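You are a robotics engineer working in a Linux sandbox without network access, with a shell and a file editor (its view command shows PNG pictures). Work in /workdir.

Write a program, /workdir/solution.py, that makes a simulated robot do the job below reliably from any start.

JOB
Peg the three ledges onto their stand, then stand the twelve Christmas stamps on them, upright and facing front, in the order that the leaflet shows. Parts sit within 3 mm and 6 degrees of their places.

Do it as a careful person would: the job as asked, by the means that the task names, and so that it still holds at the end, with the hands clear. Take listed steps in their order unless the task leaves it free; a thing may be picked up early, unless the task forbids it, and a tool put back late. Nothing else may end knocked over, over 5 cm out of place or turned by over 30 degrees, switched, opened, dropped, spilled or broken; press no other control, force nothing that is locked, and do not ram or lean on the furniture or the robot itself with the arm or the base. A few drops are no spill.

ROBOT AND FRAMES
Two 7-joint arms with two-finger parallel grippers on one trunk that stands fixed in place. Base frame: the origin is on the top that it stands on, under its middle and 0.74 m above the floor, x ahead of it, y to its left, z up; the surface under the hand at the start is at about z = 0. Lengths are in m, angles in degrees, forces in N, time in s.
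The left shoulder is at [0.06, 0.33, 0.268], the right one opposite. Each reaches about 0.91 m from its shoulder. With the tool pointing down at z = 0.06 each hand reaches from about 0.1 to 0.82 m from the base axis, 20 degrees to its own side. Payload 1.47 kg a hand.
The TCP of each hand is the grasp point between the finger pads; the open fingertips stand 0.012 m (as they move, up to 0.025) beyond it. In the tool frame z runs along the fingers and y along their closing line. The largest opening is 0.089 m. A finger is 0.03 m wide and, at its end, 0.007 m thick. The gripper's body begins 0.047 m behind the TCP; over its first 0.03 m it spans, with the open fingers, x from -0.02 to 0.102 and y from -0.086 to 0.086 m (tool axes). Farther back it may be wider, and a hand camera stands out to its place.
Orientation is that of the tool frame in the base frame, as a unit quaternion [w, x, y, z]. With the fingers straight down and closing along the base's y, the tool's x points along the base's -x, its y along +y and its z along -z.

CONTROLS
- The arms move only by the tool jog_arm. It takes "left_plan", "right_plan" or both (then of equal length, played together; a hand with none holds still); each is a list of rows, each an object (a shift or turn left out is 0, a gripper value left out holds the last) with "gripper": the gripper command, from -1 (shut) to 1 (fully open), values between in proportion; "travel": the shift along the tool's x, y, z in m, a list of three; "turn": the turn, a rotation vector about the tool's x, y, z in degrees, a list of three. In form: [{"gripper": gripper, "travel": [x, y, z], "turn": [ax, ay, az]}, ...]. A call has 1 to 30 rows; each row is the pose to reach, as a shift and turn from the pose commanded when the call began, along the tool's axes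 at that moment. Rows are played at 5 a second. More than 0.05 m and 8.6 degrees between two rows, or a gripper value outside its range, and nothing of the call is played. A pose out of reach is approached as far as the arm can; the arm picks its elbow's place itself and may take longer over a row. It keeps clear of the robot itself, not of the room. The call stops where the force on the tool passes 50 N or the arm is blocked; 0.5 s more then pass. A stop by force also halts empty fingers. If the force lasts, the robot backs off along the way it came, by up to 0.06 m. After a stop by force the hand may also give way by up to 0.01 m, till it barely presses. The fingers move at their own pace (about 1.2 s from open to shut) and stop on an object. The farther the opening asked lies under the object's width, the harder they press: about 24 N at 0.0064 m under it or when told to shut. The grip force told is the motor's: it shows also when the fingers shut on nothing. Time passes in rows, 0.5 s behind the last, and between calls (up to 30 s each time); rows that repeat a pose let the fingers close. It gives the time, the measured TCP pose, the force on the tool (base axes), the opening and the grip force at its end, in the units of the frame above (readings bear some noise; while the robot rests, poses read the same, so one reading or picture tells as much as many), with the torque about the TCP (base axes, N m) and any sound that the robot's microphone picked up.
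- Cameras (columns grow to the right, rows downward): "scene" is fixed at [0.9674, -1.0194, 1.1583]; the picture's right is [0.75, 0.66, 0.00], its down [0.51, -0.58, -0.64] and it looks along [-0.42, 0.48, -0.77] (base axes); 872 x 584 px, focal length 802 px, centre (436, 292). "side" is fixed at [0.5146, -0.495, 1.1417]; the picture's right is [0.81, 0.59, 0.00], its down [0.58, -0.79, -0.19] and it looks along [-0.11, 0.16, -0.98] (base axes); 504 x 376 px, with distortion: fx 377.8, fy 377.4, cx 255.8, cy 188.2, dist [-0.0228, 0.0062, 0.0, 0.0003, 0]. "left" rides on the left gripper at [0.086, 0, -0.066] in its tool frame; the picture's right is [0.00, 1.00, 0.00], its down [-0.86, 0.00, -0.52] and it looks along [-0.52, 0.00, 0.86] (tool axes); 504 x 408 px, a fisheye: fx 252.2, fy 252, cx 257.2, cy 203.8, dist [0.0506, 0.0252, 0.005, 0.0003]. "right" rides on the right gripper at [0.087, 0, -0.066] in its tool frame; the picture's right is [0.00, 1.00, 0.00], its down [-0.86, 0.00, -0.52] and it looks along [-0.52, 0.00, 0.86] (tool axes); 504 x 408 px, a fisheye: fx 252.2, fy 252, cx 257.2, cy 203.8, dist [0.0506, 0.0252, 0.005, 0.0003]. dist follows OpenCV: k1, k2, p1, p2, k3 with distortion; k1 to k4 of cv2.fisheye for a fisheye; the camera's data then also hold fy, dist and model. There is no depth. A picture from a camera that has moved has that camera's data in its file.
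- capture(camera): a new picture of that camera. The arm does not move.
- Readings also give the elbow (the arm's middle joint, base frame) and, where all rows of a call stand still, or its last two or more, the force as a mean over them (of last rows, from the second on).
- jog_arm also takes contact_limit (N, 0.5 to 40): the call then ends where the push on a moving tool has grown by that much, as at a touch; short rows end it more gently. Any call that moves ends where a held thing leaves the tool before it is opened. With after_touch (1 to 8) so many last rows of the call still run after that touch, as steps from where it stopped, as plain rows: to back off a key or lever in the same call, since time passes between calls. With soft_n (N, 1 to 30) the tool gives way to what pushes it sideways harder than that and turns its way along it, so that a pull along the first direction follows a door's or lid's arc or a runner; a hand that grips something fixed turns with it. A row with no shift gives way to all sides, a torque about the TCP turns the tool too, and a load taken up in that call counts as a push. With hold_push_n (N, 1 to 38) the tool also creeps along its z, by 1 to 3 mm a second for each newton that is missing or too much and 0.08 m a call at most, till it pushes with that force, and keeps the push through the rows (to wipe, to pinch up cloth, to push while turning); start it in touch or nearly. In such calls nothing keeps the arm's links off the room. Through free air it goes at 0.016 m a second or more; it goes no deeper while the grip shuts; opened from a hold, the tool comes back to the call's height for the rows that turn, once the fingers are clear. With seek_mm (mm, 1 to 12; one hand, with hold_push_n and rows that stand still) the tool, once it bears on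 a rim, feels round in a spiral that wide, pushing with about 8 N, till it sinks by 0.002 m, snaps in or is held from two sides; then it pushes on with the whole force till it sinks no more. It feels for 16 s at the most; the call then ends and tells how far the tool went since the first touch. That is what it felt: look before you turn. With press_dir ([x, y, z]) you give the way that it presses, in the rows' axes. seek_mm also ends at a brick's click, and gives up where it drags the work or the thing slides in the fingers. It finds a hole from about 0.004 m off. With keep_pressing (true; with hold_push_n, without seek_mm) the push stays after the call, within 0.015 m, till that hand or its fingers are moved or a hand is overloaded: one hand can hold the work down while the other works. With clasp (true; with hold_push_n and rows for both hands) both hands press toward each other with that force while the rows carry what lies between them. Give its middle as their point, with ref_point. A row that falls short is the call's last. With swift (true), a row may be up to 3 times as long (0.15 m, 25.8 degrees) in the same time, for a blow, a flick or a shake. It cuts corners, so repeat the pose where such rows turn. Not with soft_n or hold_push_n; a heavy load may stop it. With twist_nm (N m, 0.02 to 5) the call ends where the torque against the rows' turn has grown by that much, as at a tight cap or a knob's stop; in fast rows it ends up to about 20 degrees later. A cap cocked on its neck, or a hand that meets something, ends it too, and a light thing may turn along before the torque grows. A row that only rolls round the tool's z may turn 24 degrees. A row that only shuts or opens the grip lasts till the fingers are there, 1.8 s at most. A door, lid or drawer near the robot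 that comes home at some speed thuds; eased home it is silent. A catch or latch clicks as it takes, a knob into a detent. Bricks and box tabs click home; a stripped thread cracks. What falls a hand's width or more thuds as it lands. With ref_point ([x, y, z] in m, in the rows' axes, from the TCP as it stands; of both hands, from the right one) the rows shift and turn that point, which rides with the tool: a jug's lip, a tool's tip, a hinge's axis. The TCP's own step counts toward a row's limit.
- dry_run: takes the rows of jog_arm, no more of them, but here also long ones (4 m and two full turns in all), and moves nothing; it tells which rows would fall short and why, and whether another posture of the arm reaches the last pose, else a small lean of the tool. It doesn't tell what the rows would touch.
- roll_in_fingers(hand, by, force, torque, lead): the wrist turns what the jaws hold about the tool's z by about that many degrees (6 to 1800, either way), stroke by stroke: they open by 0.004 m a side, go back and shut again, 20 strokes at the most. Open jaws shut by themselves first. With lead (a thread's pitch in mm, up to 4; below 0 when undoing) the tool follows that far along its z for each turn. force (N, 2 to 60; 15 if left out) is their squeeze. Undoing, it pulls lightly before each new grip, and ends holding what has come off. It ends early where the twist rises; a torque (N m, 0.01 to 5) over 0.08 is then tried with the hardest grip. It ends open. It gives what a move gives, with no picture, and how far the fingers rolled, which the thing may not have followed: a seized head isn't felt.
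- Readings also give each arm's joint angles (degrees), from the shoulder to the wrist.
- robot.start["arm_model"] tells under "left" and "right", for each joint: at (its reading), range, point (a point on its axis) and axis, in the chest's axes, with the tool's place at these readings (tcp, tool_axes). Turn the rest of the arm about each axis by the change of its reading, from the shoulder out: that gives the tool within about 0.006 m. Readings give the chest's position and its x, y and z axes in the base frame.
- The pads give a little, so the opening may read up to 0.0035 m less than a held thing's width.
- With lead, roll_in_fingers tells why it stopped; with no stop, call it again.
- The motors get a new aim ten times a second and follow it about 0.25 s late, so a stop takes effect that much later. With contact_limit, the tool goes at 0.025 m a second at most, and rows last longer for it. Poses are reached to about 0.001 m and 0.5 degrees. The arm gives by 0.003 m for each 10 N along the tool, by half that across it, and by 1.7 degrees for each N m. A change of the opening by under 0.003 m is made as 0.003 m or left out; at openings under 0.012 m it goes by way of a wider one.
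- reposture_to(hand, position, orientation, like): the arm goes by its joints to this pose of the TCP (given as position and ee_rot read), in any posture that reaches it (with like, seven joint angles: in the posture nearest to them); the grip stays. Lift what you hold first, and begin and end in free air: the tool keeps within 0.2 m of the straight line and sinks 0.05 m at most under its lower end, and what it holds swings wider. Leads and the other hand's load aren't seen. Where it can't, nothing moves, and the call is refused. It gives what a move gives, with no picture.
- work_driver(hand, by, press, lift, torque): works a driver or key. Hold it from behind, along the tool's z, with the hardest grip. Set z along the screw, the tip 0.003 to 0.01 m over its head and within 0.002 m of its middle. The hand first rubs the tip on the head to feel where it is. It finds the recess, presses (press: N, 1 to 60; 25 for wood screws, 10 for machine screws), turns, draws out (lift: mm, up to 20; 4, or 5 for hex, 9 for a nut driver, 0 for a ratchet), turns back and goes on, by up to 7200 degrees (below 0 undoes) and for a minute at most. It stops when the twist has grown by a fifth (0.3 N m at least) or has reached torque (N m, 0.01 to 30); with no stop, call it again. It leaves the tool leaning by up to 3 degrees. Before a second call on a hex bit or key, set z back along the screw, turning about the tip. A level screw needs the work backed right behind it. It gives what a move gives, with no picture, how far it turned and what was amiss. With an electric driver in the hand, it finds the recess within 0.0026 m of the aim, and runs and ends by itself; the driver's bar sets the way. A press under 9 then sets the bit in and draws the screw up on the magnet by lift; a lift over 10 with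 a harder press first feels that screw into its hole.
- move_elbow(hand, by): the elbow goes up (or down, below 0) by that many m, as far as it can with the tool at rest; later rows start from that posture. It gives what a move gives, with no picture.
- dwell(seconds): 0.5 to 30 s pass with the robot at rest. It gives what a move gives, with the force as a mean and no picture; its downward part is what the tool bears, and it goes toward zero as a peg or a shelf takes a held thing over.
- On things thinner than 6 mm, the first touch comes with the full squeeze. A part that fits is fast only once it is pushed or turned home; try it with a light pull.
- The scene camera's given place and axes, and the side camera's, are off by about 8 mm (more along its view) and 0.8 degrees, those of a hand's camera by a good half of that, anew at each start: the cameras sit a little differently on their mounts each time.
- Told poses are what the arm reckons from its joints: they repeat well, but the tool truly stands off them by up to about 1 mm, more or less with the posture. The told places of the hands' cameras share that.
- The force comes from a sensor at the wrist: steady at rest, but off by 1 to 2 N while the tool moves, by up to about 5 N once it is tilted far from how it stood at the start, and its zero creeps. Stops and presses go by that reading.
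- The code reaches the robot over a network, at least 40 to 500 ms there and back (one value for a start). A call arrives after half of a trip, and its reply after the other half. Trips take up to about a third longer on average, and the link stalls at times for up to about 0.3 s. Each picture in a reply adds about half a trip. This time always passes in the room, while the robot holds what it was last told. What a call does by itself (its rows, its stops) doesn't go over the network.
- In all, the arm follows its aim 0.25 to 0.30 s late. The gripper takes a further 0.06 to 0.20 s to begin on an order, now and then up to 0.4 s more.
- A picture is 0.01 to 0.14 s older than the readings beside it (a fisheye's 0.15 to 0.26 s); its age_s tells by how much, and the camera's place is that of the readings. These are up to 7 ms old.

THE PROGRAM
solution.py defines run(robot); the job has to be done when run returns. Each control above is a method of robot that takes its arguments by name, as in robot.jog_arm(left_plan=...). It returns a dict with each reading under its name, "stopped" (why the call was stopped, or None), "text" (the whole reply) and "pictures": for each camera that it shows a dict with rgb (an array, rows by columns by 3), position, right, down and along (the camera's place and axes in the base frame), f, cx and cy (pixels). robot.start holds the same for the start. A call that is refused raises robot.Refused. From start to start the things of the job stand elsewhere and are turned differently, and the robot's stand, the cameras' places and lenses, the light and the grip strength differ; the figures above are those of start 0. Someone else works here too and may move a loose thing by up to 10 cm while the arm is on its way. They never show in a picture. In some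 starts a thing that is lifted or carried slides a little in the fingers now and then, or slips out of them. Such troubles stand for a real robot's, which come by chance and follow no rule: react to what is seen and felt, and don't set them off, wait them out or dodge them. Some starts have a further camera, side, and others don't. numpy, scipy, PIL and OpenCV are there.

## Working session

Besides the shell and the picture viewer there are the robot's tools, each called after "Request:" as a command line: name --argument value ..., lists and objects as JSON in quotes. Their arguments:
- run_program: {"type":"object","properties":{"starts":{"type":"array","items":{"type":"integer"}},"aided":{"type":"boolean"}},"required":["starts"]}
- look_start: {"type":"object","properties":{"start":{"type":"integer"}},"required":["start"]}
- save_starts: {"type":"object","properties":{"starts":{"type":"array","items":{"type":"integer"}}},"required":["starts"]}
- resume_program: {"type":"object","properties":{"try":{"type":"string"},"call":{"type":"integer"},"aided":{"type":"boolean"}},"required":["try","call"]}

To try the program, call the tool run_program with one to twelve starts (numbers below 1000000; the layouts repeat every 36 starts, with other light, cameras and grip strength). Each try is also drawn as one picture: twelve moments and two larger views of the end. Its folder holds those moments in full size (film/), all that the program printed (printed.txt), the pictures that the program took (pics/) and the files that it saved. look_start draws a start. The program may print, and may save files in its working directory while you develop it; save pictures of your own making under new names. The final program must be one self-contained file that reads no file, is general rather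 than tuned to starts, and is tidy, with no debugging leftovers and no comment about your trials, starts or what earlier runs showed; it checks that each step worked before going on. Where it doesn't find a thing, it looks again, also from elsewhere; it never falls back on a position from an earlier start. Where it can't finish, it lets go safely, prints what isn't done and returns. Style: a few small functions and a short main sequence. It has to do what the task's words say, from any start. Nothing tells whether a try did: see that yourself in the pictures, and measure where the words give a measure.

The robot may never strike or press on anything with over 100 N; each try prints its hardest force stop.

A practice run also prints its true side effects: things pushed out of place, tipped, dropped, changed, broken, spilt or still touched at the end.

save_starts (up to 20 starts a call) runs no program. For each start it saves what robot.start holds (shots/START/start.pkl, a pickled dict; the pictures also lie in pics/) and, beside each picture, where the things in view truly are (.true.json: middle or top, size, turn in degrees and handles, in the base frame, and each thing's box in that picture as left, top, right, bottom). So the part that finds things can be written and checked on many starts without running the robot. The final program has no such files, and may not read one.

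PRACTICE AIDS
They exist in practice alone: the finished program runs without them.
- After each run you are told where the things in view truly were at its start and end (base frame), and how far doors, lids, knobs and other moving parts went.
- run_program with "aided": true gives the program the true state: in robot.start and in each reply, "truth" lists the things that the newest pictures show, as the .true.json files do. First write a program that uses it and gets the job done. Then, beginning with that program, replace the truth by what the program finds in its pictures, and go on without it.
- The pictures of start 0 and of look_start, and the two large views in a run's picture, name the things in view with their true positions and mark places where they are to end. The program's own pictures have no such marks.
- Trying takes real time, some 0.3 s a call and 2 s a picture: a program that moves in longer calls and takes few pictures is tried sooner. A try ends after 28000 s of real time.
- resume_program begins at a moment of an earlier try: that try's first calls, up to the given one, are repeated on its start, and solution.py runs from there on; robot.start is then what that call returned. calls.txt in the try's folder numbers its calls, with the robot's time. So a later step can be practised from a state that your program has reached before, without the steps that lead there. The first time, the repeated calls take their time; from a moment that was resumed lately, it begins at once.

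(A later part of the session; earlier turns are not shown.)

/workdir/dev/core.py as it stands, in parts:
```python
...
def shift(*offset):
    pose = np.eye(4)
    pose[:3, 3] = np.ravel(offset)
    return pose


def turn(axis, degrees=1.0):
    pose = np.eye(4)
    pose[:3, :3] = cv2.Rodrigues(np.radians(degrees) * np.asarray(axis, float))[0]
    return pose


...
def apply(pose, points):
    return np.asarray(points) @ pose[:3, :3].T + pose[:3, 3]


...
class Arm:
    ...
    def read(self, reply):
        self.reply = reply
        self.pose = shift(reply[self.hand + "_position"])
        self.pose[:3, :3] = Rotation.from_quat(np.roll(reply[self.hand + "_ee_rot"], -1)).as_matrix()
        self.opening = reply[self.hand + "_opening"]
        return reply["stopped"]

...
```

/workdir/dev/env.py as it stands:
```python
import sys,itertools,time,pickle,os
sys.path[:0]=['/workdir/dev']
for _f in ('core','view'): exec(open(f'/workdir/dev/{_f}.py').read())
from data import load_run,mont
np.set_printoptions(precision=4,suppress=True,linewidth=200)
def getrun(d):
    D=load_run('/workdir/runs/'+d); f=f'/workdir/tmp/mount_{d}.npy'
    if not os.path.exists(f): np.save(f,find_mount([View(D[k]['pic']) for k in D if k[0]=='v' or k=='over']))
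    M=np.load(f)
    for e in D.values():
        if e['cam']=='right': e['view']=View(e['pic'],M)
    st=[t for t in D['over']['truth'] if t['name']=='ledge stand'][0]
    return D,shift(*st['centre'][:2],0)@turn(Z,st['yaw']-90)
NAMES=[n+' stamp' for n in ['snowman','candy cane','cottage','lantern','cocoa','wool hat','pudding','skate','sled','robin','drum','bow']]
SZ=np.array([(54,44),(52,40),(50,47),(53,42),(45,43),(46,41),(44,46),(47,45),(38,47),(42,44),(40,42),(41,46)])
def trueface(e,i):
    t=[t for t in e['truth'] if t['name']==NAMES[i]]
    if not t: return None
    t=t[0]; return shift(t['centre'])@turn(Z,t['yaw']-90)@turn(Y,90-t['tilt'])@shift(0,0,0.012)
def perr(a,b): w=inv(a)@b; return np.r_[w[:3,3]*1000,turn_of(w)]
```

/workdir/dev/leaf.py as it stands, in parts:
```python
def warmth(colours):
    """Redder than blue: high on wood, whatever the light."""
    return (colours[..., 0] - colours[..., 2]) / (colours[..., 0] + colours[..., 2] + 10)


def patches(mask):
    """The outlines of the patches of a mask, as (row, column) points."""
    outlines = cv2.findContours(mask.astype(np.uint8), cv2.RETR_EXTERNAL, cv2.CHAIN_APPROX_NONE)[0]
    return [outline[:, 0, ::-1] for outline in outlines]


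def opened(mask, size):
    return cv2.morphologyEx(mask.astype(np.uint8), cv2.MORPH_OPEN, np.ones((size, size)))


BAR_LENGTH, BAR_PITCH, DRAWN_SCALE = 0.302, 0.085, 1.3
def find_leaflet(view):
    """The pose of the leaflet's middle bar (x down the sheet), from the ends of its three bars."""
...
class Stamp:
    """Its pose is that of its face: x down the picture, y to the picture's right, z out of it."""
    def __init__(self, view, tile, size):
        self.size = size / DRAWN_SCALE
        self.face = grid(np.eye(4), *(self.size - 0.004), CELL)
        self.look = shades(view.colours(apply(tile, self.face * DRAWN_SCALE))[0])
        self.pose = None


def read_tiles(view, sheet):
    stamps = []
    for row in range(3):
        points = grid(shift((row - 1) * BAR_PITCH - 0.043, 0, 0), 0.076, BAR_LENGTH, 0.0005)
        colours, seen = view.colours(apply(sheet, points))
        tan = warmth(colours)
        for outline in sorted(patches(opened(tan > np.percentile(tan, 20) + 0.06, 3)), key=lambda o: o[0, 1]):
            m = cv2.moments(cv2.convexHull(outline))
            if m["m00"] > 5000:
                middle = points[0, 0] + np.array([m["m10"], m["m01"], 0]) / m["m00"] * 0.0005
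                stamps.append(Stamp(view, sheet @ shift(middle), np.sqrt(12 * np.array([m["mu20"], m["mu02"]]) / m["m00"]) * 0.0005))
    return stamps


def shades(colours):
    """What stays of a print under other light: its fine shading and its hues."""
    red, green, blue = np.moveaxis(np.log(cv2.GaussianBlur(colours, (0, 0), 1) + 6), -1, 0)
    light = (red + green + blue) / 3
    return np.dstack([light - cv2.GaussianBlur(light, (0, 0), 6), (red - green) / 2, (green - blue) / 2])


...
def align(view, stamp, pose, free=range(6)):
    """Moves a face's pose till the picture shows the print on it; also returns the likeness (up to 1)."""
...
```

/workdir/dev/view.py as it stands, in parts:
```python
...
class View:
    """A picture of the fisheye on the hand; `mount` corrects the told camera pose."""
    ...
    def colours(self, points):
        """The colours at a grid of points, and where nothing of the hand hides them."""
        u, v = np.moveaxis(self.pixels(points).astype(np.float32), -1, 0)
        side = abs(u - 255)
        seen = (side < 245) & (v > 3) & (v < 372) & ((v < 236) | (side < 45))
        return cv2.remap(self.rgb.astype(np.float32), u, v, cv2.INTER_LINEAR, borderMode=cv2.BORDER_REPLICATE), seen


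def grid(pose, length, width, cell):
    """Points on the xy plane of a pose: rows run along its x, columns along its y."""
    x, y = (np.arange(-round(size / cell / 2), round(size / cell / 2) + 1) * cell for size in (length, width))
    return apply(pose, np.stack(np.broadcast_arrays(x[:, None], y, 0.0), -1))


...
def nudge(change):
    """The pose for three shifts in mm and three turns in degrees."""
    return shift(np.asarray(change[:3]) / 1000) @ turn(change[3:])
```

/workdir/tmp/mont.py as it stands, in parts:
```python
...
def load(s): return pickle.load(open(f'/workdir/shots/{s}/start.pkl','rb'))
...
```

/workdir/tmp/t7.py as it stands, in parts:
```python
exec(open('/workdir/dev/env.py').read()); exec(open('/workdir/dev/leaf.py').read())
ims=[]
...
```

View /workdir/tmp/a.png

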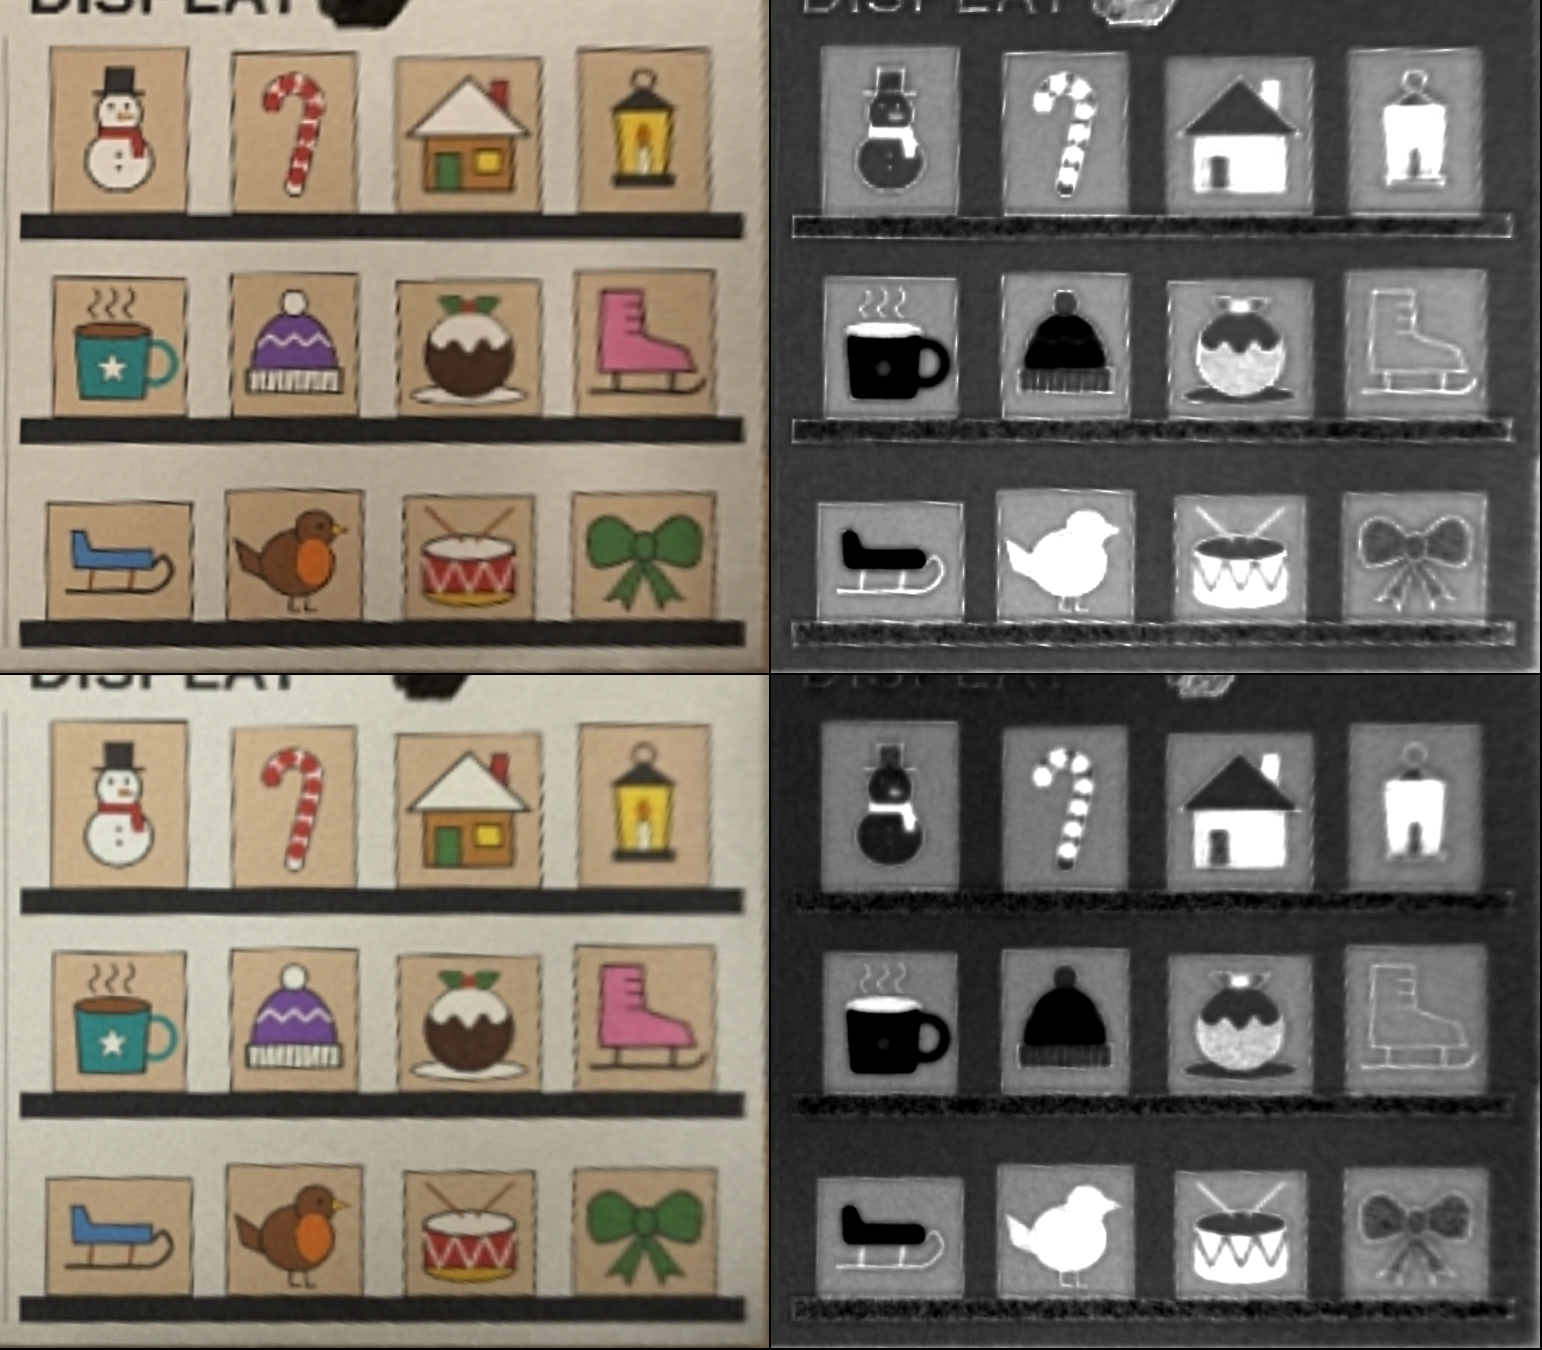

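```bash
cd /workdir && python - <<'EOF'
s=open('dev/leaf.py').read()
a=s.index('def read_tiles'); b=s.index('def shades')
s=s[:a]+'''def read_tiles(view, sheet):
    """The stamps that stand on the leaflet's bars, row by row from the top left."""
    stamps = []
    for row in range(3):
        points = grid(shift((row - 1) * BAR_PITCH - 0.043, 0, 0), 0.078, BAR_LENGTH, 0.0005)
        tan = cv2.GaussianBlur(warmth(view.colours(apply(sheet, points))[0]), (0, 0), 1)
        for outline in sorted(patches(opened(tan > np.percentile(tan, 20) + 0.07, 7)), key=lambda o: o[0, 1]):
            low, high = points[tuple(outline.min(0))], points[tuple(outline.max(0))]
            if min((high - low)[:2]) > 0.03:
                stamps.append(Stamp(view, sheet @ shift((low + high) / 2), (high - low)[:2]))
    return stamps


'''+s[b:]
s=s.replace("*(self.size - 0.004)","*(self.size - 0.005)")
open('dev/leaf.py','w').write(s)
EOF
cat > tmp/t6.py <<'EOF'
exec(open('/workdir/dev/env.py').read()); exec(open('/workdir/dev/leaf.py').read())
np.set_printoptions(precision=1)
for d in ('009_start15','009_start21','009_start34'):
    D,S=getrun(d); v=D['v6']['view']; sheet=find_leaflet(v); st=read_tiles(v,sheet)
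    print(np.array([s.size*1000 for s in st]).T-SZ.T)
    for tag in 'ab':
        E=[]
        for i,s in enumerate(st):
            e=D.get('S%d%d0_%s'%(i//4,i%4,tag))
            if e is None: continue
            T=trueface(e,i); t=time.time(); p,sc=align(e['view'],s,T,(0,1,5)); E.append([*perr(T,p)[[0,1,5]],sc*100])
        print(d,tag); print(np.array(E).T)
EOF
python tmp/t6.py
```

```text
leaflet [  4.4 175.  -37.2  -1.9   2.2   1.1] [ 0.1 -0.   0.1  0.1 -0.   0.1 -0.2 -0.1 -0.2 -0.   0.1 -0.1]
[[ 0.2  1.1  0.8  1.2  0.8  1.3  1.   1.5  1.2  1.5  1.5  2.1]
 [-0.2  0.  -0.5 -0.1 -0.3  0.5  0.2  0.4  0.3  0.2 -0.1 -0.2]]
009_start15 a
[[ 0.1  0.   1.3  0.1  0.8 -0.1  1.4 -0.1  1.1 -0.2  1.3  1.4]
 [-0.1 -0.1  0.2  0.1  0.5 -0.  -0.   0.2  0.5  0.2  0.2  0.3]
 [-0.1 -0.4  0.4 -0.2  0.2  0.1  0.3  0.3  0.4  0.1  0.   0.1]
 [95.6 95.9 95.1 93.2 98.1 95.7 97.7 94.9 95.3 97.3 96.  95.2]]
009_start15 b
[[-0.1 -0.1  1.  -0.4  1.  -0.2  1.4  0.   1.1 -0.1  1.5  1.7]
 [-0.5 -0.2 -0.  -0.3  0.4  0.2  0.4  0.4  0.4  0.1  0.1  0.4]
 [-0.1 -0.4 -0.1  0.  -0.1  0.3  0.5 -0.6  0.   0.3 -0.3  0.6]
 [90.8 90.3 91.7 90.2 96.  91.3 96.3 91.4 91.  92.6 93.7 91.9]]
leaflet [ 21.  118.4 -14.5  -3.    1.9   1.9] [ 0.   0.   0.  -0.1 -0.  -0.1 -0.  -0.   0.   0.1 -0.   0.1]
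[[-0.2 -0.1  0.4  0.1  0.4  0.9  1.   1.1  0.8  1.1  1.5  1.3]
 [-0.9 -0.8 -0.5 -0.5 -0.7 -0.2  0.2  0.  -0.1 -0.2  0.3  0.2]]
009_start21 a
[[ 1.   0.9  1.1  0.8  0.9  1.1  1.1  0.9  1.2  1.2  1.2  1.4]
 [ 0.2  0.2 -0.2 -0.2 -0.2 -0.2 -0.2 -0.4 -0.3  0.1 -0.3  0.7]
 [-0.3 -0.4  0.5  0.2  0.1 -0.1  0.1  0.3  0.2 -0.2 -0.2 -0.1]
 [96.7 96.9 96.8 95.3 98.6 97.3 98.2 95.9 96.2 97.9 97.2 96. ]]
009_start21 b
[[ 0.7  0.9  1.1 -0.2  1.1  0.1  1.2  0.   0.5  0.3  1.   1.3]
 [ 0.8  0.5 -0.2 -0.1 -0.2  0.1  0.5  0.2 -0.4  0.5 -0.1  0.1]
 [-0.2 -0.1  0.2 -0.3  0.4 -0.2 -0.2  0.1  0.   0.3 -0.2 -0.3]
 [91.1 90.1 92.9 90.3 96.6 90.3 96.5 89.8 91.3 92.3 93.8 92.7]]
leaflet [  6.7  27.1 -44.9   0.7   1.6   0.1] [ 0.1 -0.3 -0.1 -0.3  0.1  0.1 -0.1  0.   0.1  0.1 -0.1  0.3]
[[ 0.6 -0.5 -0.4  0.5  0.   0.5  0.6  1.1  1.2  0.7  1.2  1.3]
 [-1.3 -1.5 -1.2 -0.8 -1.1 -1.  -1.  -0.8 -0.8 -0.9 -0.5 -0.2]]
009_start34 a
[[ 1.7  1.5  1.3  0.9  1.   1.7]
 [-0.3  0.6  0.3 -0.5 -0.1 -0.3]
 [-0.   0.5  0.2 -0.2 -0.2  0.2]
 [79.8 96.3 98.  97.5 97.  96.3]]
009_start34 b
[[ 0.6  1.7  1.8  1.   1. ]
 [-0.1 -0.6 -0.3  0.  -0.1]
 [ 0.7  0.4 -0.2 -0.  -0.1]
 [91.8 95.5 95.3 93.6 91.8]]
```

```bash
cd /workdir && cat > tmp/t8.py <<'EOF'
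exec(open('/workdir/dev/env.py').read()); src=open('/workdir/dev/leaf.py').read(); exec(src)
np.set_printoptions(precision=1)
for pitch in (0.083,0.084,0.085,0.086):
  BAR_PITCH=pitch
  for d in ('009_start15','009_start21','009_start34'):
    D,S=getrun(d); v=D['v6']['view']; sheet=find_leaflet(v); st=read_tiles(v,sheet)
    E=np.array([s.size*1000 for s in st])-SZ
    print(pitch,'h',E[:,0].reshape(3,4).mean(1),'w',E[:,1].reshape(3,4).mean(1), perr(sheet,find_leaflet(D['v5']['view'])))
EOF
python tmp/t8.py | grep -v ^leaflet
```

```text
0.083 h [0.4 0.5 0.8] w [-0.3  0.1  0.2] [-0.2 -0.4  0.6 -0.1 -0.2 -0. ]
0.083 h [-0.2  0.3  0.2] w [-0.8 -0.5 -0.2] [-0.2 -1.1  0.4 -0.  -0.5 -0.1]
0.083 h [ 0.1  0.5 -0.2] w [-1.3 -1.  -0.7] [-0.4  0.6  2.6 -0.9 -0.2 -0.1]
0.084 h [0.4 0.7 1.3] w [-0.3  0.2  0.1] [-0.   0.1  0.3 -0.1 -0.2 -0. ]
0.084 h [-0.2  0.4  0.9] w [-0.7 -0.4 -0.2] [-0.  -0.6  0.  -0.  -0.5 -0. ]
0.084 h [0.3 0.5 0.4] w [-1.2 -1.  -0.5] [-0.3  0.4  2.  -0.5 -0.1 -0.1]
0.085 h [0.8 1.1 1.6] w [-0.2  0.2  0.1] [ 0.1  0.7 -0.1 -0.1 -0.2 -0. ]
0.085 h [0.1 0.8 1.2] w [-0.7 -0.2  0.1] [ 0.1 -0.1 -0.3  0.  -0.5 -0. ]
0.085 h [0.1 0.6 1.1] w [-1.2 -1.  -0.6] [-0.2  0.1  1.5 -0.1 -0.  -0. ]
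0.086 h [1.3 1.4 1.7] w [-0.2  0.2  0.3] [ 0.3  1.2 -0.5 -0.1 -0.1  0. ]
0.086 h [0.6 1.1 1.5] w [-0.7 -0.3  0.1] [ 0.3  0.3 -0.8  0.  -0.4  0. ]
0.086 h [0.2 0.8 0.9] w [-1.2 -1.  -0.5] [-0.1 -0.1  1.   0.2  0.  -0. ]
```

```bash
cd /workdir && cat > dev/marks.py <<'EOF'


def search(scores, pose, reach, cell, turns):
    """The best pose among the shifts and turns of `pose` in its xy plane, and its score."""
    found = []
    for angle in turns:
        frame = pose @ turn(Z, angle)
        chart = scores(frame, reach, cell)
        best = np.unravel_index(chart.argmax(), chart.shape)
        found.append((frame @ shift(*(best - (np.array(chart.shape) - 1) / 2) * cell, 0), chart.max()))
    return max(found, key=lambda result: result[1])


def marks_in(views, feature, marks):
    """Scores for `search`: how much `feature` stands out at marks, given as (middle, size)."""
    def scores(frame, reach, cell):
        total = 0
        for view, (middle, size) in itertools.product(views, marks):
            half = np.round(np.divide(size, 2 * cell)).astype(int)
            rim = half + round(0.01 / cell)
            colours, seen = view.colours(grid(frame @ shift(middle), *(reach + 2 * cell * rim), cell))
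            values = feature(colours)
            relief = (values - cv2.GaussianBlur(values, (0, 0), 0.005 / cell)) * seen
            total = total + cv2.blur(relief, 2 * half[::-1] + 1)[rim[0]:-rim[0], rim[1]:-rim[1]]
        return total / len(marks)
    return scores


def darkness(colours):
    return -np.log(colours.max(-1) + 8)


def pallor(colours):
    """Low on the green mat, higher where a clear tray veils it."""
    return (colours[..., 0] - colours[..., 1]) / (colours[..., 0] + colours[..., 1] + 10)


STEPS = [(-0.053, 0.117), (0.001, 0.072), (0.055, 0.027)]
PEGS = [((x, y, z + 0.0075), (0.006, 0.006)) for x, z in STEPS for y in (-0.15, 0.15)]
HOLES = [((0, y, 0.012), (0.006, 0.006)) for y in (-0.15, 0.15)]
RIMS = [m for s in (-1, 1) for m in (((s * 0.1445, 0, 0.026), (0.002, 0.16)), ((0, s * 0.0995, 0.026), (0.25, 0.002)))]
EOF
cat > tmp/t9.py <<'EOF'
exec(open('/workdir/dev/env.py').read()); exec(open('/workdir/dev/leaf.py').read()); exec(open('/workdir/dev/marks.py').read())
np.set_printoptions(precision=2)
for d in ('009_start15','009_start21','009_start34'):
    D,S=getrun(d); V=lambda *k:[D[i]['view'] for i in k]
    t=time.time(); p,sc=search(marks_in([View(D['over']['pic'])],warmth,PEGS),shift(0.29,-0.275,0),0.3,0.002,range(-12,13,2)); print('coarse',perr(S,p),sc,time.time()-t)
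    for vs in (('v0',),('v8',),('v0','v8'),('v0','v8','v7','v11'),('v0','v8','v1','v10','over'),('L20_a',)):
        t=time.time(); p,sc=search(marks_in(V(*vs),warmth,PEGS),S@nudge([2.2,1.3,0,0,0,0.7]),0.012,0.0004,np.arange(-2,2,0.1)); print(vs,perr(S,p)[[0,1,5]],round(sc,3),round(time.time()-t,1))
    T={(t['name'],round(t['centre'][1],1)):t for k in D if k[0]=='v' for t in D[k]['truth'] if 'tray' in t['name']}
    for t in T.values():
        P=shift(*t['centre'][:2],0.007)@turn(Z,t['yaw']); 
        for vs in ((('v2',),('v2','v1','v3','v4')) if t['centre'][1]<S[1,3] else (('v9',),('v9','v8','v10'))):
            t0=time.time(); p,sc=search(marks_in(V(*vs),pallor,RIMS),S@shift(0.123,np.sign(t['centre'][1]-S[1,3])*0.305,0.007),0.2,0.0015,range(-10,11)); print(t['name'],t['yaw'],vs,perr(P,p)[[0,1,5]],round(sc,3),round(time.time()-t0,1))
    for t in [t for t in D['L2_view']['truth'] if t['name']=='stamp ledge']:
        P=shift(*t['centre'][:2],0.007)@turn(Z,t['yaw']-90)
        for vs in (('over',),('v7',),('L2_view',),('v0','v8')):
            p,sc=search(marks_in(V(*vs),darkness,HOLES),P@nudge([2.2,1.3,0,0,0,0.7]),0.016,0.0004,np.arange(-2,2,0.1)); print('ledge',vs,perr(P,p)[[0,1,5]],round(sc,3),end='  ')
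        print()
EOF
python tmp/t9.py
```

```text
coarse [178.41 165.8    0.     0.     0.   -12.  ] 0.01979326 0.16362261772155762
('v0',) [ 0.99  0.11 -0.5 ] 0.048 0.2
('v8',) [-0.2 -0.3  0.1] 0.058 0.2
('v0', 'v8') [-0.6 -0.3  0. ] 0.105 0.4
('v0', 'v8', 'v7', 'v11') [-0.6 -0.3  0. ] 0.105 0.8
('v0', 'v8', 'v1', 'v10', 'over') [-0.6 -0.3  0. ] 0.134 1.1
('L20_a',) [ 2.58  0.09 -1.1 ] 0.049 0.2
ledge ('over',) [-0.6 -0.3 -0.1] 0.732  ledge ('v7',) [-0.6 -0.7  0.1] 1.07  ledge ('L2_view',) [-0.59 -0.31  0.2 ] 0.939  ledge ('v0', 'v8') [ 0.21 -0.31  0.2 ] 1.237  
ledge ('over',) [-1.  -0.3  0. ] 0.842  ledge ('v7',) [-0.6 -0.3  0. ] 1.132  ledge ('L2_view',) [-1.   -0.31  0.1 ] 1.033  ledge ('v0', 'v8') [ 0.6 -0.3  0. ] 1.119  
ledge ('over',) [-1.  -0.7  0. ] 0.946  ledge ('v7',) [-0.6 -0.3  0. ] 1.078  ledge ('L2_view',) [-5.98 -6.52 -1.3 ] 0.0  ledge ('v0', 'v8') [ 1.  -0.7  0.1] 0.577  
coarse [117.6  -76.79   0.     0.     0.    10.  ] 0.032506842 0.15317058563232422
('v0',) [ 1.4  0.1 -0.2] 0.047 0.3
('v8',) [ 1.01 -0.3   0.2 ] 0.055 0.2
('v0', 'v8') [0.6 0.1 0. ] 0.102 0.4
('v0', 'v8', 'v7', 'v11') [0.6 0.1 0. ] 0.102 0.9
('v0', 'v8', 'v1', 'v10', 'over') [ 1.   0.1 -0.1] 0.163 1.2
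('L20_a',) [ 2.55 -1.11 -1.2 ] 0.047 0.2
ledge ('over',) [ 1.   1.3 -0.2] 0.71  ledge ('v7',) [0.2 0.9 0. ] 0.925  ledge ('L2_view',) [0.2 0.9 0. ] 0.79  ledge ('v0', 'v8') [0.2 0.5 0. ] 0.98  
ledge ('over',) [0.2 0.5 0.1] 0.692  ledge ('v7',) [0.2 0.1 0. ] 0.985  ledge ('L2_view',) [0.6 0.1 0. ] 0.873  ledge ('v0', 'v8') [ 1.  -0.3  0. ] 0.92  
ledge ('over',) [0.6 0.1 0.1] 0.709  ledge ('v7',) [0.6 0.1 0. ] 0.976  ledge ('L2_view',) [-5.98 -6.52 -1.3 ] 0.0  ledge ('v0', 'v8') [ 1.4 -0.7  0. ] 0.453  
coarse [ 189.79 -161.77    0.      0.      0.     -6.  ] 0.020929024 0.18702173233032227
('v0',) [ 1.8  0.5 -0.2] 0.046 0.2
('v8',) [1.4 0.5 0.2] 0.055 0.2
('v0', 'v8') [1.  0.5 0. ] 0.102 0.5
('v0', 'v8', 'v7', 'v11') [1.  0.5 0. ] 0.102 0.9
('v0', 'v8', 'v1', 'v10', 'over') [1.  0.5 0. ] 0.129 1.1
('L20_a',) [ 1.76 -1.49 -0.9 ] 0.05 0.2
ledge ('over',) [ 0.6 -0.3  0. ] 0.572  ledge ('v7',) [ 0.6 -0.3  0.1] 0.836  ledge ('L2_view',) [1.  0.1 0. ] 0.655  ledge ('v0', 'v8') [ 1.  -0.3  0.1] 0.931  
ledge ('over',) [ 0.6 -0.3 -0.1] 0.546  ledge ('v7',) [ 1.  -0.3  0. ] 0.889  ledge ('L2_view',) [ 1.  -0.3  0. ] 0.749  ledge ('v0', 'v8') [ 1.8 -0.3  0.1] 0.761  
ledge ('over',) [10.55 -6.33  2.6 ] 0.115  ledge ('v7',) [ 1.  -0.3  0. ] 0.786  ledge ('L2_view',) [-5.98 -6.52 -1.3 ] 0.0  ledge ('v0', 'v8') [ 1.8 -0.7  0. ] 0.416  
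```

```bash
cd /workdir && python - <<'EOF'
import json,glob,collections,numpy as np
Z=collections.defaultdict(list)
for s in range(36):
    T={}
    for f in glob.glob(f'shots/{s}/pics/000_*.true.json'):
        for t in json.load(open(f))['things']: T[t['name']+str(t['centre'])]=t
    for t in T.values(): Z[t['name']].append([*t['centre'],t.get('yaw',0),*t['size']])
np.set_printoptions(precision=4,suppress=True,linewidth=200)
for k,v in Z.items():
    if 'stamp' in k and 'ledge' not in k and 'snow' not in k and 'box' not in k and 'tray' not in k: continue
    v=np.array(v); print(k,len(v),v.min(0),v.max(0))
EOF
cat runs/009_start21/printed.txt | grep -v "t=" | head -30
```

```text
ledge stand 36 [ 0.236 -0.337  0.07  86.     0.324  0.158  0.125] [ 0.334 -0.215  0.07  90.     0.324  0.158  0.125]
stamp ledge 108 [ 0.365 -0.341  0.015 90.     0.328  0.036  0.015] [ 0.595 -0.211  0.015 90.     0.328  0.036  0.015]
snowman stamp 36 [ 0.359  0.011  0.023 83.     0.044  0.024  0.054] [ 0.457  0.133  0.023 84.     0.044  0.024  0.054]
MOVED LATE ('stamp ledge', [0.463, -0.316, 0.015], 90.0, 0) ('stamp ledge', [0.476, -0.289, 0.015], 89.0, 0)
   held c [ 0.5 -0.1 -0.1] 89.0 0 [0.026, 0.042]
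   held d [-0.4  0.1 -0.7] 90.0 0 [0.057, 0.072]
   held e [-0.1  0.5 -0.5] 90.0 0 [0.049, 0.064]
left [ 0.0001 -0.0003  0.0001]
   held c [ 0.1 -0.4  0.4] 90.0 0 [0.028, 0.043]
   held d [ 0.2 -0.3  0.5] 90.0 0 [0.102, 0.118]
   held e [-0.6 -0.2  0.8] 90.0 0 [0.094, 0.109]
left [-0.0003 -0.0003 -0.0005]
   held c [0.1 0.3 0.4] 90.0 0 [0.027, 0.042]
   held d [ 21.6  -0.7 -74.3] 90.0 0 [0.072, 0.087]
DROPPED
   held c [-0.   0.9 -0.2] 90.0 0 [0.027, 0.042]
   held d [-0.4  0.4  0. ] 90.0 0 [0.147, 0.162]
   held e [-0.2  0.5 -0.2] 90.0 0 [0.139, 0.154]
left [ 0.     -0.0002 -0.0003]
   held c [ 0.4  0.3 -0.1] 90.0 0
   held d [-0.1  0.4  0.2] 90.0 0
left [ 0.0004 -0.0002  0.0005]
   PLACED ('snowman stamp', [0.281, -0.425, 0.156], 90.0, 0) [0. 0. 0.]
   held c [-0.4  0.1 -0.1] 90.0 0
   held d [-0.1  0.1 -0. ] 90.0 0
left [ 0.0008  0.     -0.0002]
   PLACED ('candy cane stamp', [0.281, -0.355, 0.155], 90.0, 0) [0. 0. 0.]
   held c [-0.4 -0.   0.3] 90.0 0
   held d [-0.5  0.2  0.2] 90.0 0
left [ 0.0008 -0.0001  0.0001]
   PLACED ('cottage stamp', [0.281, -0.285, 0.154], 90.0, 0) [0. 0. 0.]
   held c [ 0.4  0.1 -0.4] 90.0 0
   held d [ 0.6  0.4 -0.6] 90.0 0
```

```bash
cd /workdir && python - <<'EOF'
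import json,glob,collections,numpy as np
Z=collections.defaultdict(list)
for s in range(36):
    T={}
    for f in glob.glob(f'shots/{s}/pics/000_*.true.json'):
        for t in json.load(open(f))['things']: T[t['name']+str(t['centre'])]=t
    for t in T.values(): Z[t['name']].append([*t['centre'],t.get('yaw',0),*t['size']])
np.set_printoptions(precision=4,suppress=True,linewidth=200)
for k,v in Z.items():
    v=np.array(v); print(k,len(v),v.min(0),v.max(0))
EOF
cat runs/009_start34/printed.txt | grep -v "t=" | grep -v -e held -e left | head -30; ls runs/009_start34
```

```text
ledge stand 36 [ 0.236 -0.337  0.07  86.     0.324  0.158  0.125] [ 0.334 -0.215  0.07  90.     0.324  0.158  0.125]
stamp ledge 108 [ 0.365 -0.341  0.015 90.     0.328  0.036  0.015] [ 0.595 -0.211  0.015 90.     0.328  0.036  0.015]
sled stamp 36 [ 0.272 -0.599  0.023 84.     0.047  0.024  0.038] [ 0.37  -0.477  0.023 85.     0.047  0.024  0.038]
robin stamp 36 [ 0.446  0.011  0.023 90.     0.044  0.024  0.042] [ 0.544  0.133  0.023 91.     0.044  0.024  0.042]
drum stamp 36 [ 0.359 -0.599  0.023 91.     0.042  0.024  0.04 ] [ 0.457 -0.477  0.023 91.     0.042  0.024  0.04 ]
bow stamp 36 [ 0.447 -0.685  0.023 96.     0.046  0.024  0.041] [ 0.545 -0.563  0.023 97.     0.046  0.024  0.041]
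cocoa stamp 36 [ 0.36  -0.685  0.023 91.     0.043  0.024  0.045] [ 0.458 -0.563  0.023 92.     0.043  0.024  0.045]
wool hat stamp 36 [ 0.272  0.011  0.023 92.     0.041  0.024  0.046] [ 0.37   0.133  0.023 93.     0.041  0.024  0.046]
pudding stamp 36 [ 0.446 -0.599  0.023 96.     0.046  0.024  0.044] [ 0.544 -0.477  0.023 96.     0.046  0.024  0.044]
skate stamp 36 [ 0.446 -0.075  0.023 94.     0.045  0.024  0.047] [ 0.544  0.047  0.023 95.     0.045  0.024  0.047]
snowman stamp 36 [ 0.359  0.011  0.023 83.     0.044  0.024  0.054] [ 0.457  0.133  0.023 84.     0.044  0.024  0.054]
candy cane stamp 36 [ 0.359 -0.075  0.023 95.     0.04   0.024  0.052] [ 0.457  0.047  0.023 96.     0.04   0.024  0.052]
cottage stamp 36 [ 0.273 -0.685  0.023 91.     0.047  0.024  0.05 ] [ 0.371 -0.563  0.023 92.     0.047  0.024  0.05 ]
lantern stamp 36 [ 0.272 -0.075  0.023 90.     0.042  0.024  0.053] [ 0.37   0.047  0.023 91.     0.042  0.024  0.053]
MOVED ('snowman stamp', [0.359, 0.131, 0.023], 84.0, 90) ('snowman stamp', [0.375, 0.156, 0.023], 83.0, 90)
DROPPED ('snowman stamp', [0.321, -0.315, 0.063], 67.0, 58)
('snowman stamp', [0.321, -0.315, 0.063], 67.0, 58)
LOST ('snowman stamp', [0.321, -0.315, 0.063], 67.0, 58)
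LOST ('candy cane stamp', [0.316, -0.425, 0.065], 89.0, 53)
   PLACED ('cottage stamp', [0.184, -0.183, 0.154], 90.0, 0) [0.001 0.    0.   ]
LOST ('lantern stamp', [0.423, -0.114, 0.04], 62.0, 82)
   PLACED ('cocoa stamp', [0.237, -0.323, 0.107], 90.0, 0) [0.     0.     0.0005]
LOST ('wool hat stamp', [0.501, -0.105, 0.027], 167.0, 88)
   PLACED ('pudding stamp', [0.237, -0.183, 0.106], 90.0, 0) [0. 0. 0.]
LOST ('skate stamp', [0.51, -0.166, 0.026], 63.0, 82)
NO POSTURE ('sled stamp', [0.266, -0.525, 0.023], 71.0, 90)
LOST ('robin stamp', [0.551, -0.09, 0.019], 64.0, 82)
   PLACED ('drum stamp', [0.291, -0.183, 0.059], 90.0, 0) [-0.  0.  0.]
   PLACED ('bow stamp', [0.291, -0.113, 0.06], 90.0, 0) [-0.     -0.      0.0005]
calls.txt
film
film.png
log.json
pics
printed.txt
solution.py
```

```bash
mkdir -p /workdir/src && cd /workdir/src && cat > p1.py <<'EOF'
"""Pegs three ledges onto their stand and stands twelve stamps on them in the leaflet's order.

The right arm does the work, guided by the camera on its hand. Lengths are in m, angles in degrees.
"""
import itertools

import cv2
import numpy as np
from scipy.optimize import least_squares
from scipy.spatial.transform import Rotation

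X, Y, Z = np.eye(3)
inv = np.linalg.inv

FULL_OPENING = 0.0888
MAT, TRAY_FLOOR = 0.007, 0.011
STEPS = [(-0.053, 0.117), (0.001, 0.072), (0.055, 0.027)]  # x and z in the stand's frame, top row first
PEG_Y = 0.15
LEDGE = np.array([0.036, 0.328, 0.015])
LEDGE_FLOOR = 0.012
THICKNESS, SPACING = 0.024, 0.071  # of a stamp, and from stamp to stamp on a ledge
BAR_LENGTH, BAR_PITCH, DRAWN_SCALE = 0.302, 0.085, 1.3  # the ledges and stamps as the leaflet draws them


class Trouble(Exception):
    """A step did not work out."""


# ---------------------------------------------------------------- poses (4 x 4) and boxes

def shift(*offset):
    pose = np.eye(4)
    pose[:3, 3] = np.ravel(offset)
    return pose


def turn(axis, degrees=1.0):
    pose = np.eye(4)
    pose[:3, :3] = cv2.Rodrigues(np.radians(degrees) * np.asarray(axis, float))[0]
    return pose


def nudge(change):
    """The pose for three shifts in mm and three turns in degrees."""
    return shift(np.asarray(change[:3]) / 1000) @ turn(change[3:])


def tool(x, y, z, heading=0, tilt=0):
    """A hand pose with the camera toward `heading` and the fingers leaning that way by `tilt`."""
    return shift(x, y, z) @ turn(Z, heading) @ turn(Y, -tilt) @ turn(X, 180)


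def apply(pose, points):
    return np.asarray(points) @ pose[:3, :3].T + pose[:3, 3]


def turn_of(pose):
    return Rotation.from_matrix(pose[:3, :3]).as_rotvec(degrees=True)


def heading_of(pose):
    return np.degrees(np.arctan2(-pose[0, 1], pose[1, 1]))


def near(a, b, length, degrees=180):
    way = inv(a) @ b
    return np.linalg.norm(way[:3, 3]) < length and np.linalg.norm(turn_of(way)) <= degrees


def raised(pose, height):
    return shift(0, 0, height) @ pose


def box_points(low, high, count):
    return np.array(list(itertools.product(*np.linspace(low, high, count).T)))


def clearance(points, boxes):
    """The least distance from points to boxes, given as (pose, size); below zero inside one."""
    beyond = np.array([abs(apply(inv(pose), points)) - np.divide(size, 2) for pose, size in boxes])
    return (np.linalg.norm(beyond.clip(0), axis=-1) + beyond.max(-1).clip(None, 0)).min()


# ---------------------------------------------------------------- the arm

def finger_reach(opening):
    """How far the fingertips stand beyond the TCP."""
    return np.sqrt(0.055 ** 2 - (opening / 2 - 0.009) ** 2) - 0.03


def pinch(width, *place):
    """The hand pose that puts the fingertips, shut to `width`, at a place given as for `tool`."""
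    return tool(*place) @ shift(0, 0, -finger_reach(width))


def hand_points(opening):
    """Points of the fingers, the gripper's body, the camera and the wrist in the tool frame."""
    tip, side = finger_reach(opening), opening / 2
    half = np.vstack([box_points((-0.015, side, tip - 0.03), (0.015, side + 0.007, tip), 7),
                      box_points((-0.015, side, -0.047), (0.015, side + 0.025, tip - 0.045), 3),
                      box_points((-0.02, 0, -0.077), (0.02, side + 0.042, -0.047), 3),
                      box_points((0.02, 0, -0.1), (0.102, 0.03, -0.047), 3),
                      box_points((-0.065, 0, -0.25), (0.045, 0.045, -0.1), 4)])
    return np.vstack([half, half * [1, -1, 1]])


class Arm:
    LOW = np.array([-130, -50, -45, 20, -150, 15, -168.])
    HIGH = np.array([130, 100, 45, 171, 150, 160, 168.])

    def __init__(self, robot, hand):
        self.robot, self.hand = robot, hand
        self.model = robot.start["arm_model"][hand]
        self.chest = shift(robot.start["chest position"])
        self.chest[:3, :3] = np.transpose(robot.start["chest axes"])
        self.read(robot.start)
        self.aim = self.pose

    def read(self, reply):
        self.pose = shift(reply[self.hand + "_position"])
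        self.pose[:3, :3] = Rotation.from_quat(np.roll(reply[self.hand + "_ee_rot"], -1)).as_matrix()
        self.opening = reply[self.hand + "_opening"]
        self.joints = reply[self.hand + "_joint angles"]
        return reply["stopped"]

    def forward(self, joints):
        pose = self.chest
        for angle, at, point, axis in zip(joints, *(self.model[key] for key in ("at", "point", "axis"))):
            pose = pose @ shift(point) @ turn(axis, angle - at) @ shift(np.negative(point))
        end = shift(self.model["tcp"])
        end[:3, :3] = np.transpose(self.model["tool_axes"])
        return pose @ end

    def posture(self, pose):
        """Joint angles for a pose, elbow up and well within the limits, or None."""
        def miss(joints):
            error = inv(pose) @ self.forward(joints)
            return np.r_[error[:3, 3] * 1000, turn_of(error) * 5, joints[2] * 0.005]

        reach = apply(pose, [0, 0, -0.25]) - apply(self.chest, self.model["point"][0])
        swivel = np.degrees(np.arctan2(reach[1], reach[0]))
        twist = swivel - heading_of(pose @ turn(X, 180) @ turn(Z, 180))
        for bend in (0, -np.copysign(90, twist)):
            seed = np.clip([swivel, 10, 0, 130, bend, 60, twist - bend], self.LOW + 1, self.HIGH - 1)
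            fit = least_squares(miss, seed, bounds=(self.LOW, self.HIGH), max_nfev=60)
            if np.linalg.norm(fit.fun[:6]) < 1:
                return fit.x
        return None

    def reaches(self, *poses):
        return all(self.posture(pose) is not None for pose in poses)
EOF
cd /workdir && python - <<'EOF'
exec(open('src/p1.py').read())
for h in (0,30,-70,120):
    p=tool(0,0,0,h,30); print(h,np.degrees(np.arctan2(p[0,1],-p[1,1])),heading_of(p),heading_of(p@turn(X,180)))
print(tool(0,0,0).round(2))
EOF
```

```text
0 -3.5083546492674376e-15 180.0 -7.016709298534875e-15
30 29.999999999999993 -150.0 29.999999999999993
-70 -70.0 110.0 -70.0
120 119.99999999999999 -60.00000000000002 119.99999999999999
[[ 1.  0.  0.  0.]
 [ 0. -1. -0.  0.]
 [ 0.  0. -1.  0.]
 [ 0.  0.  0.  1.]]
```

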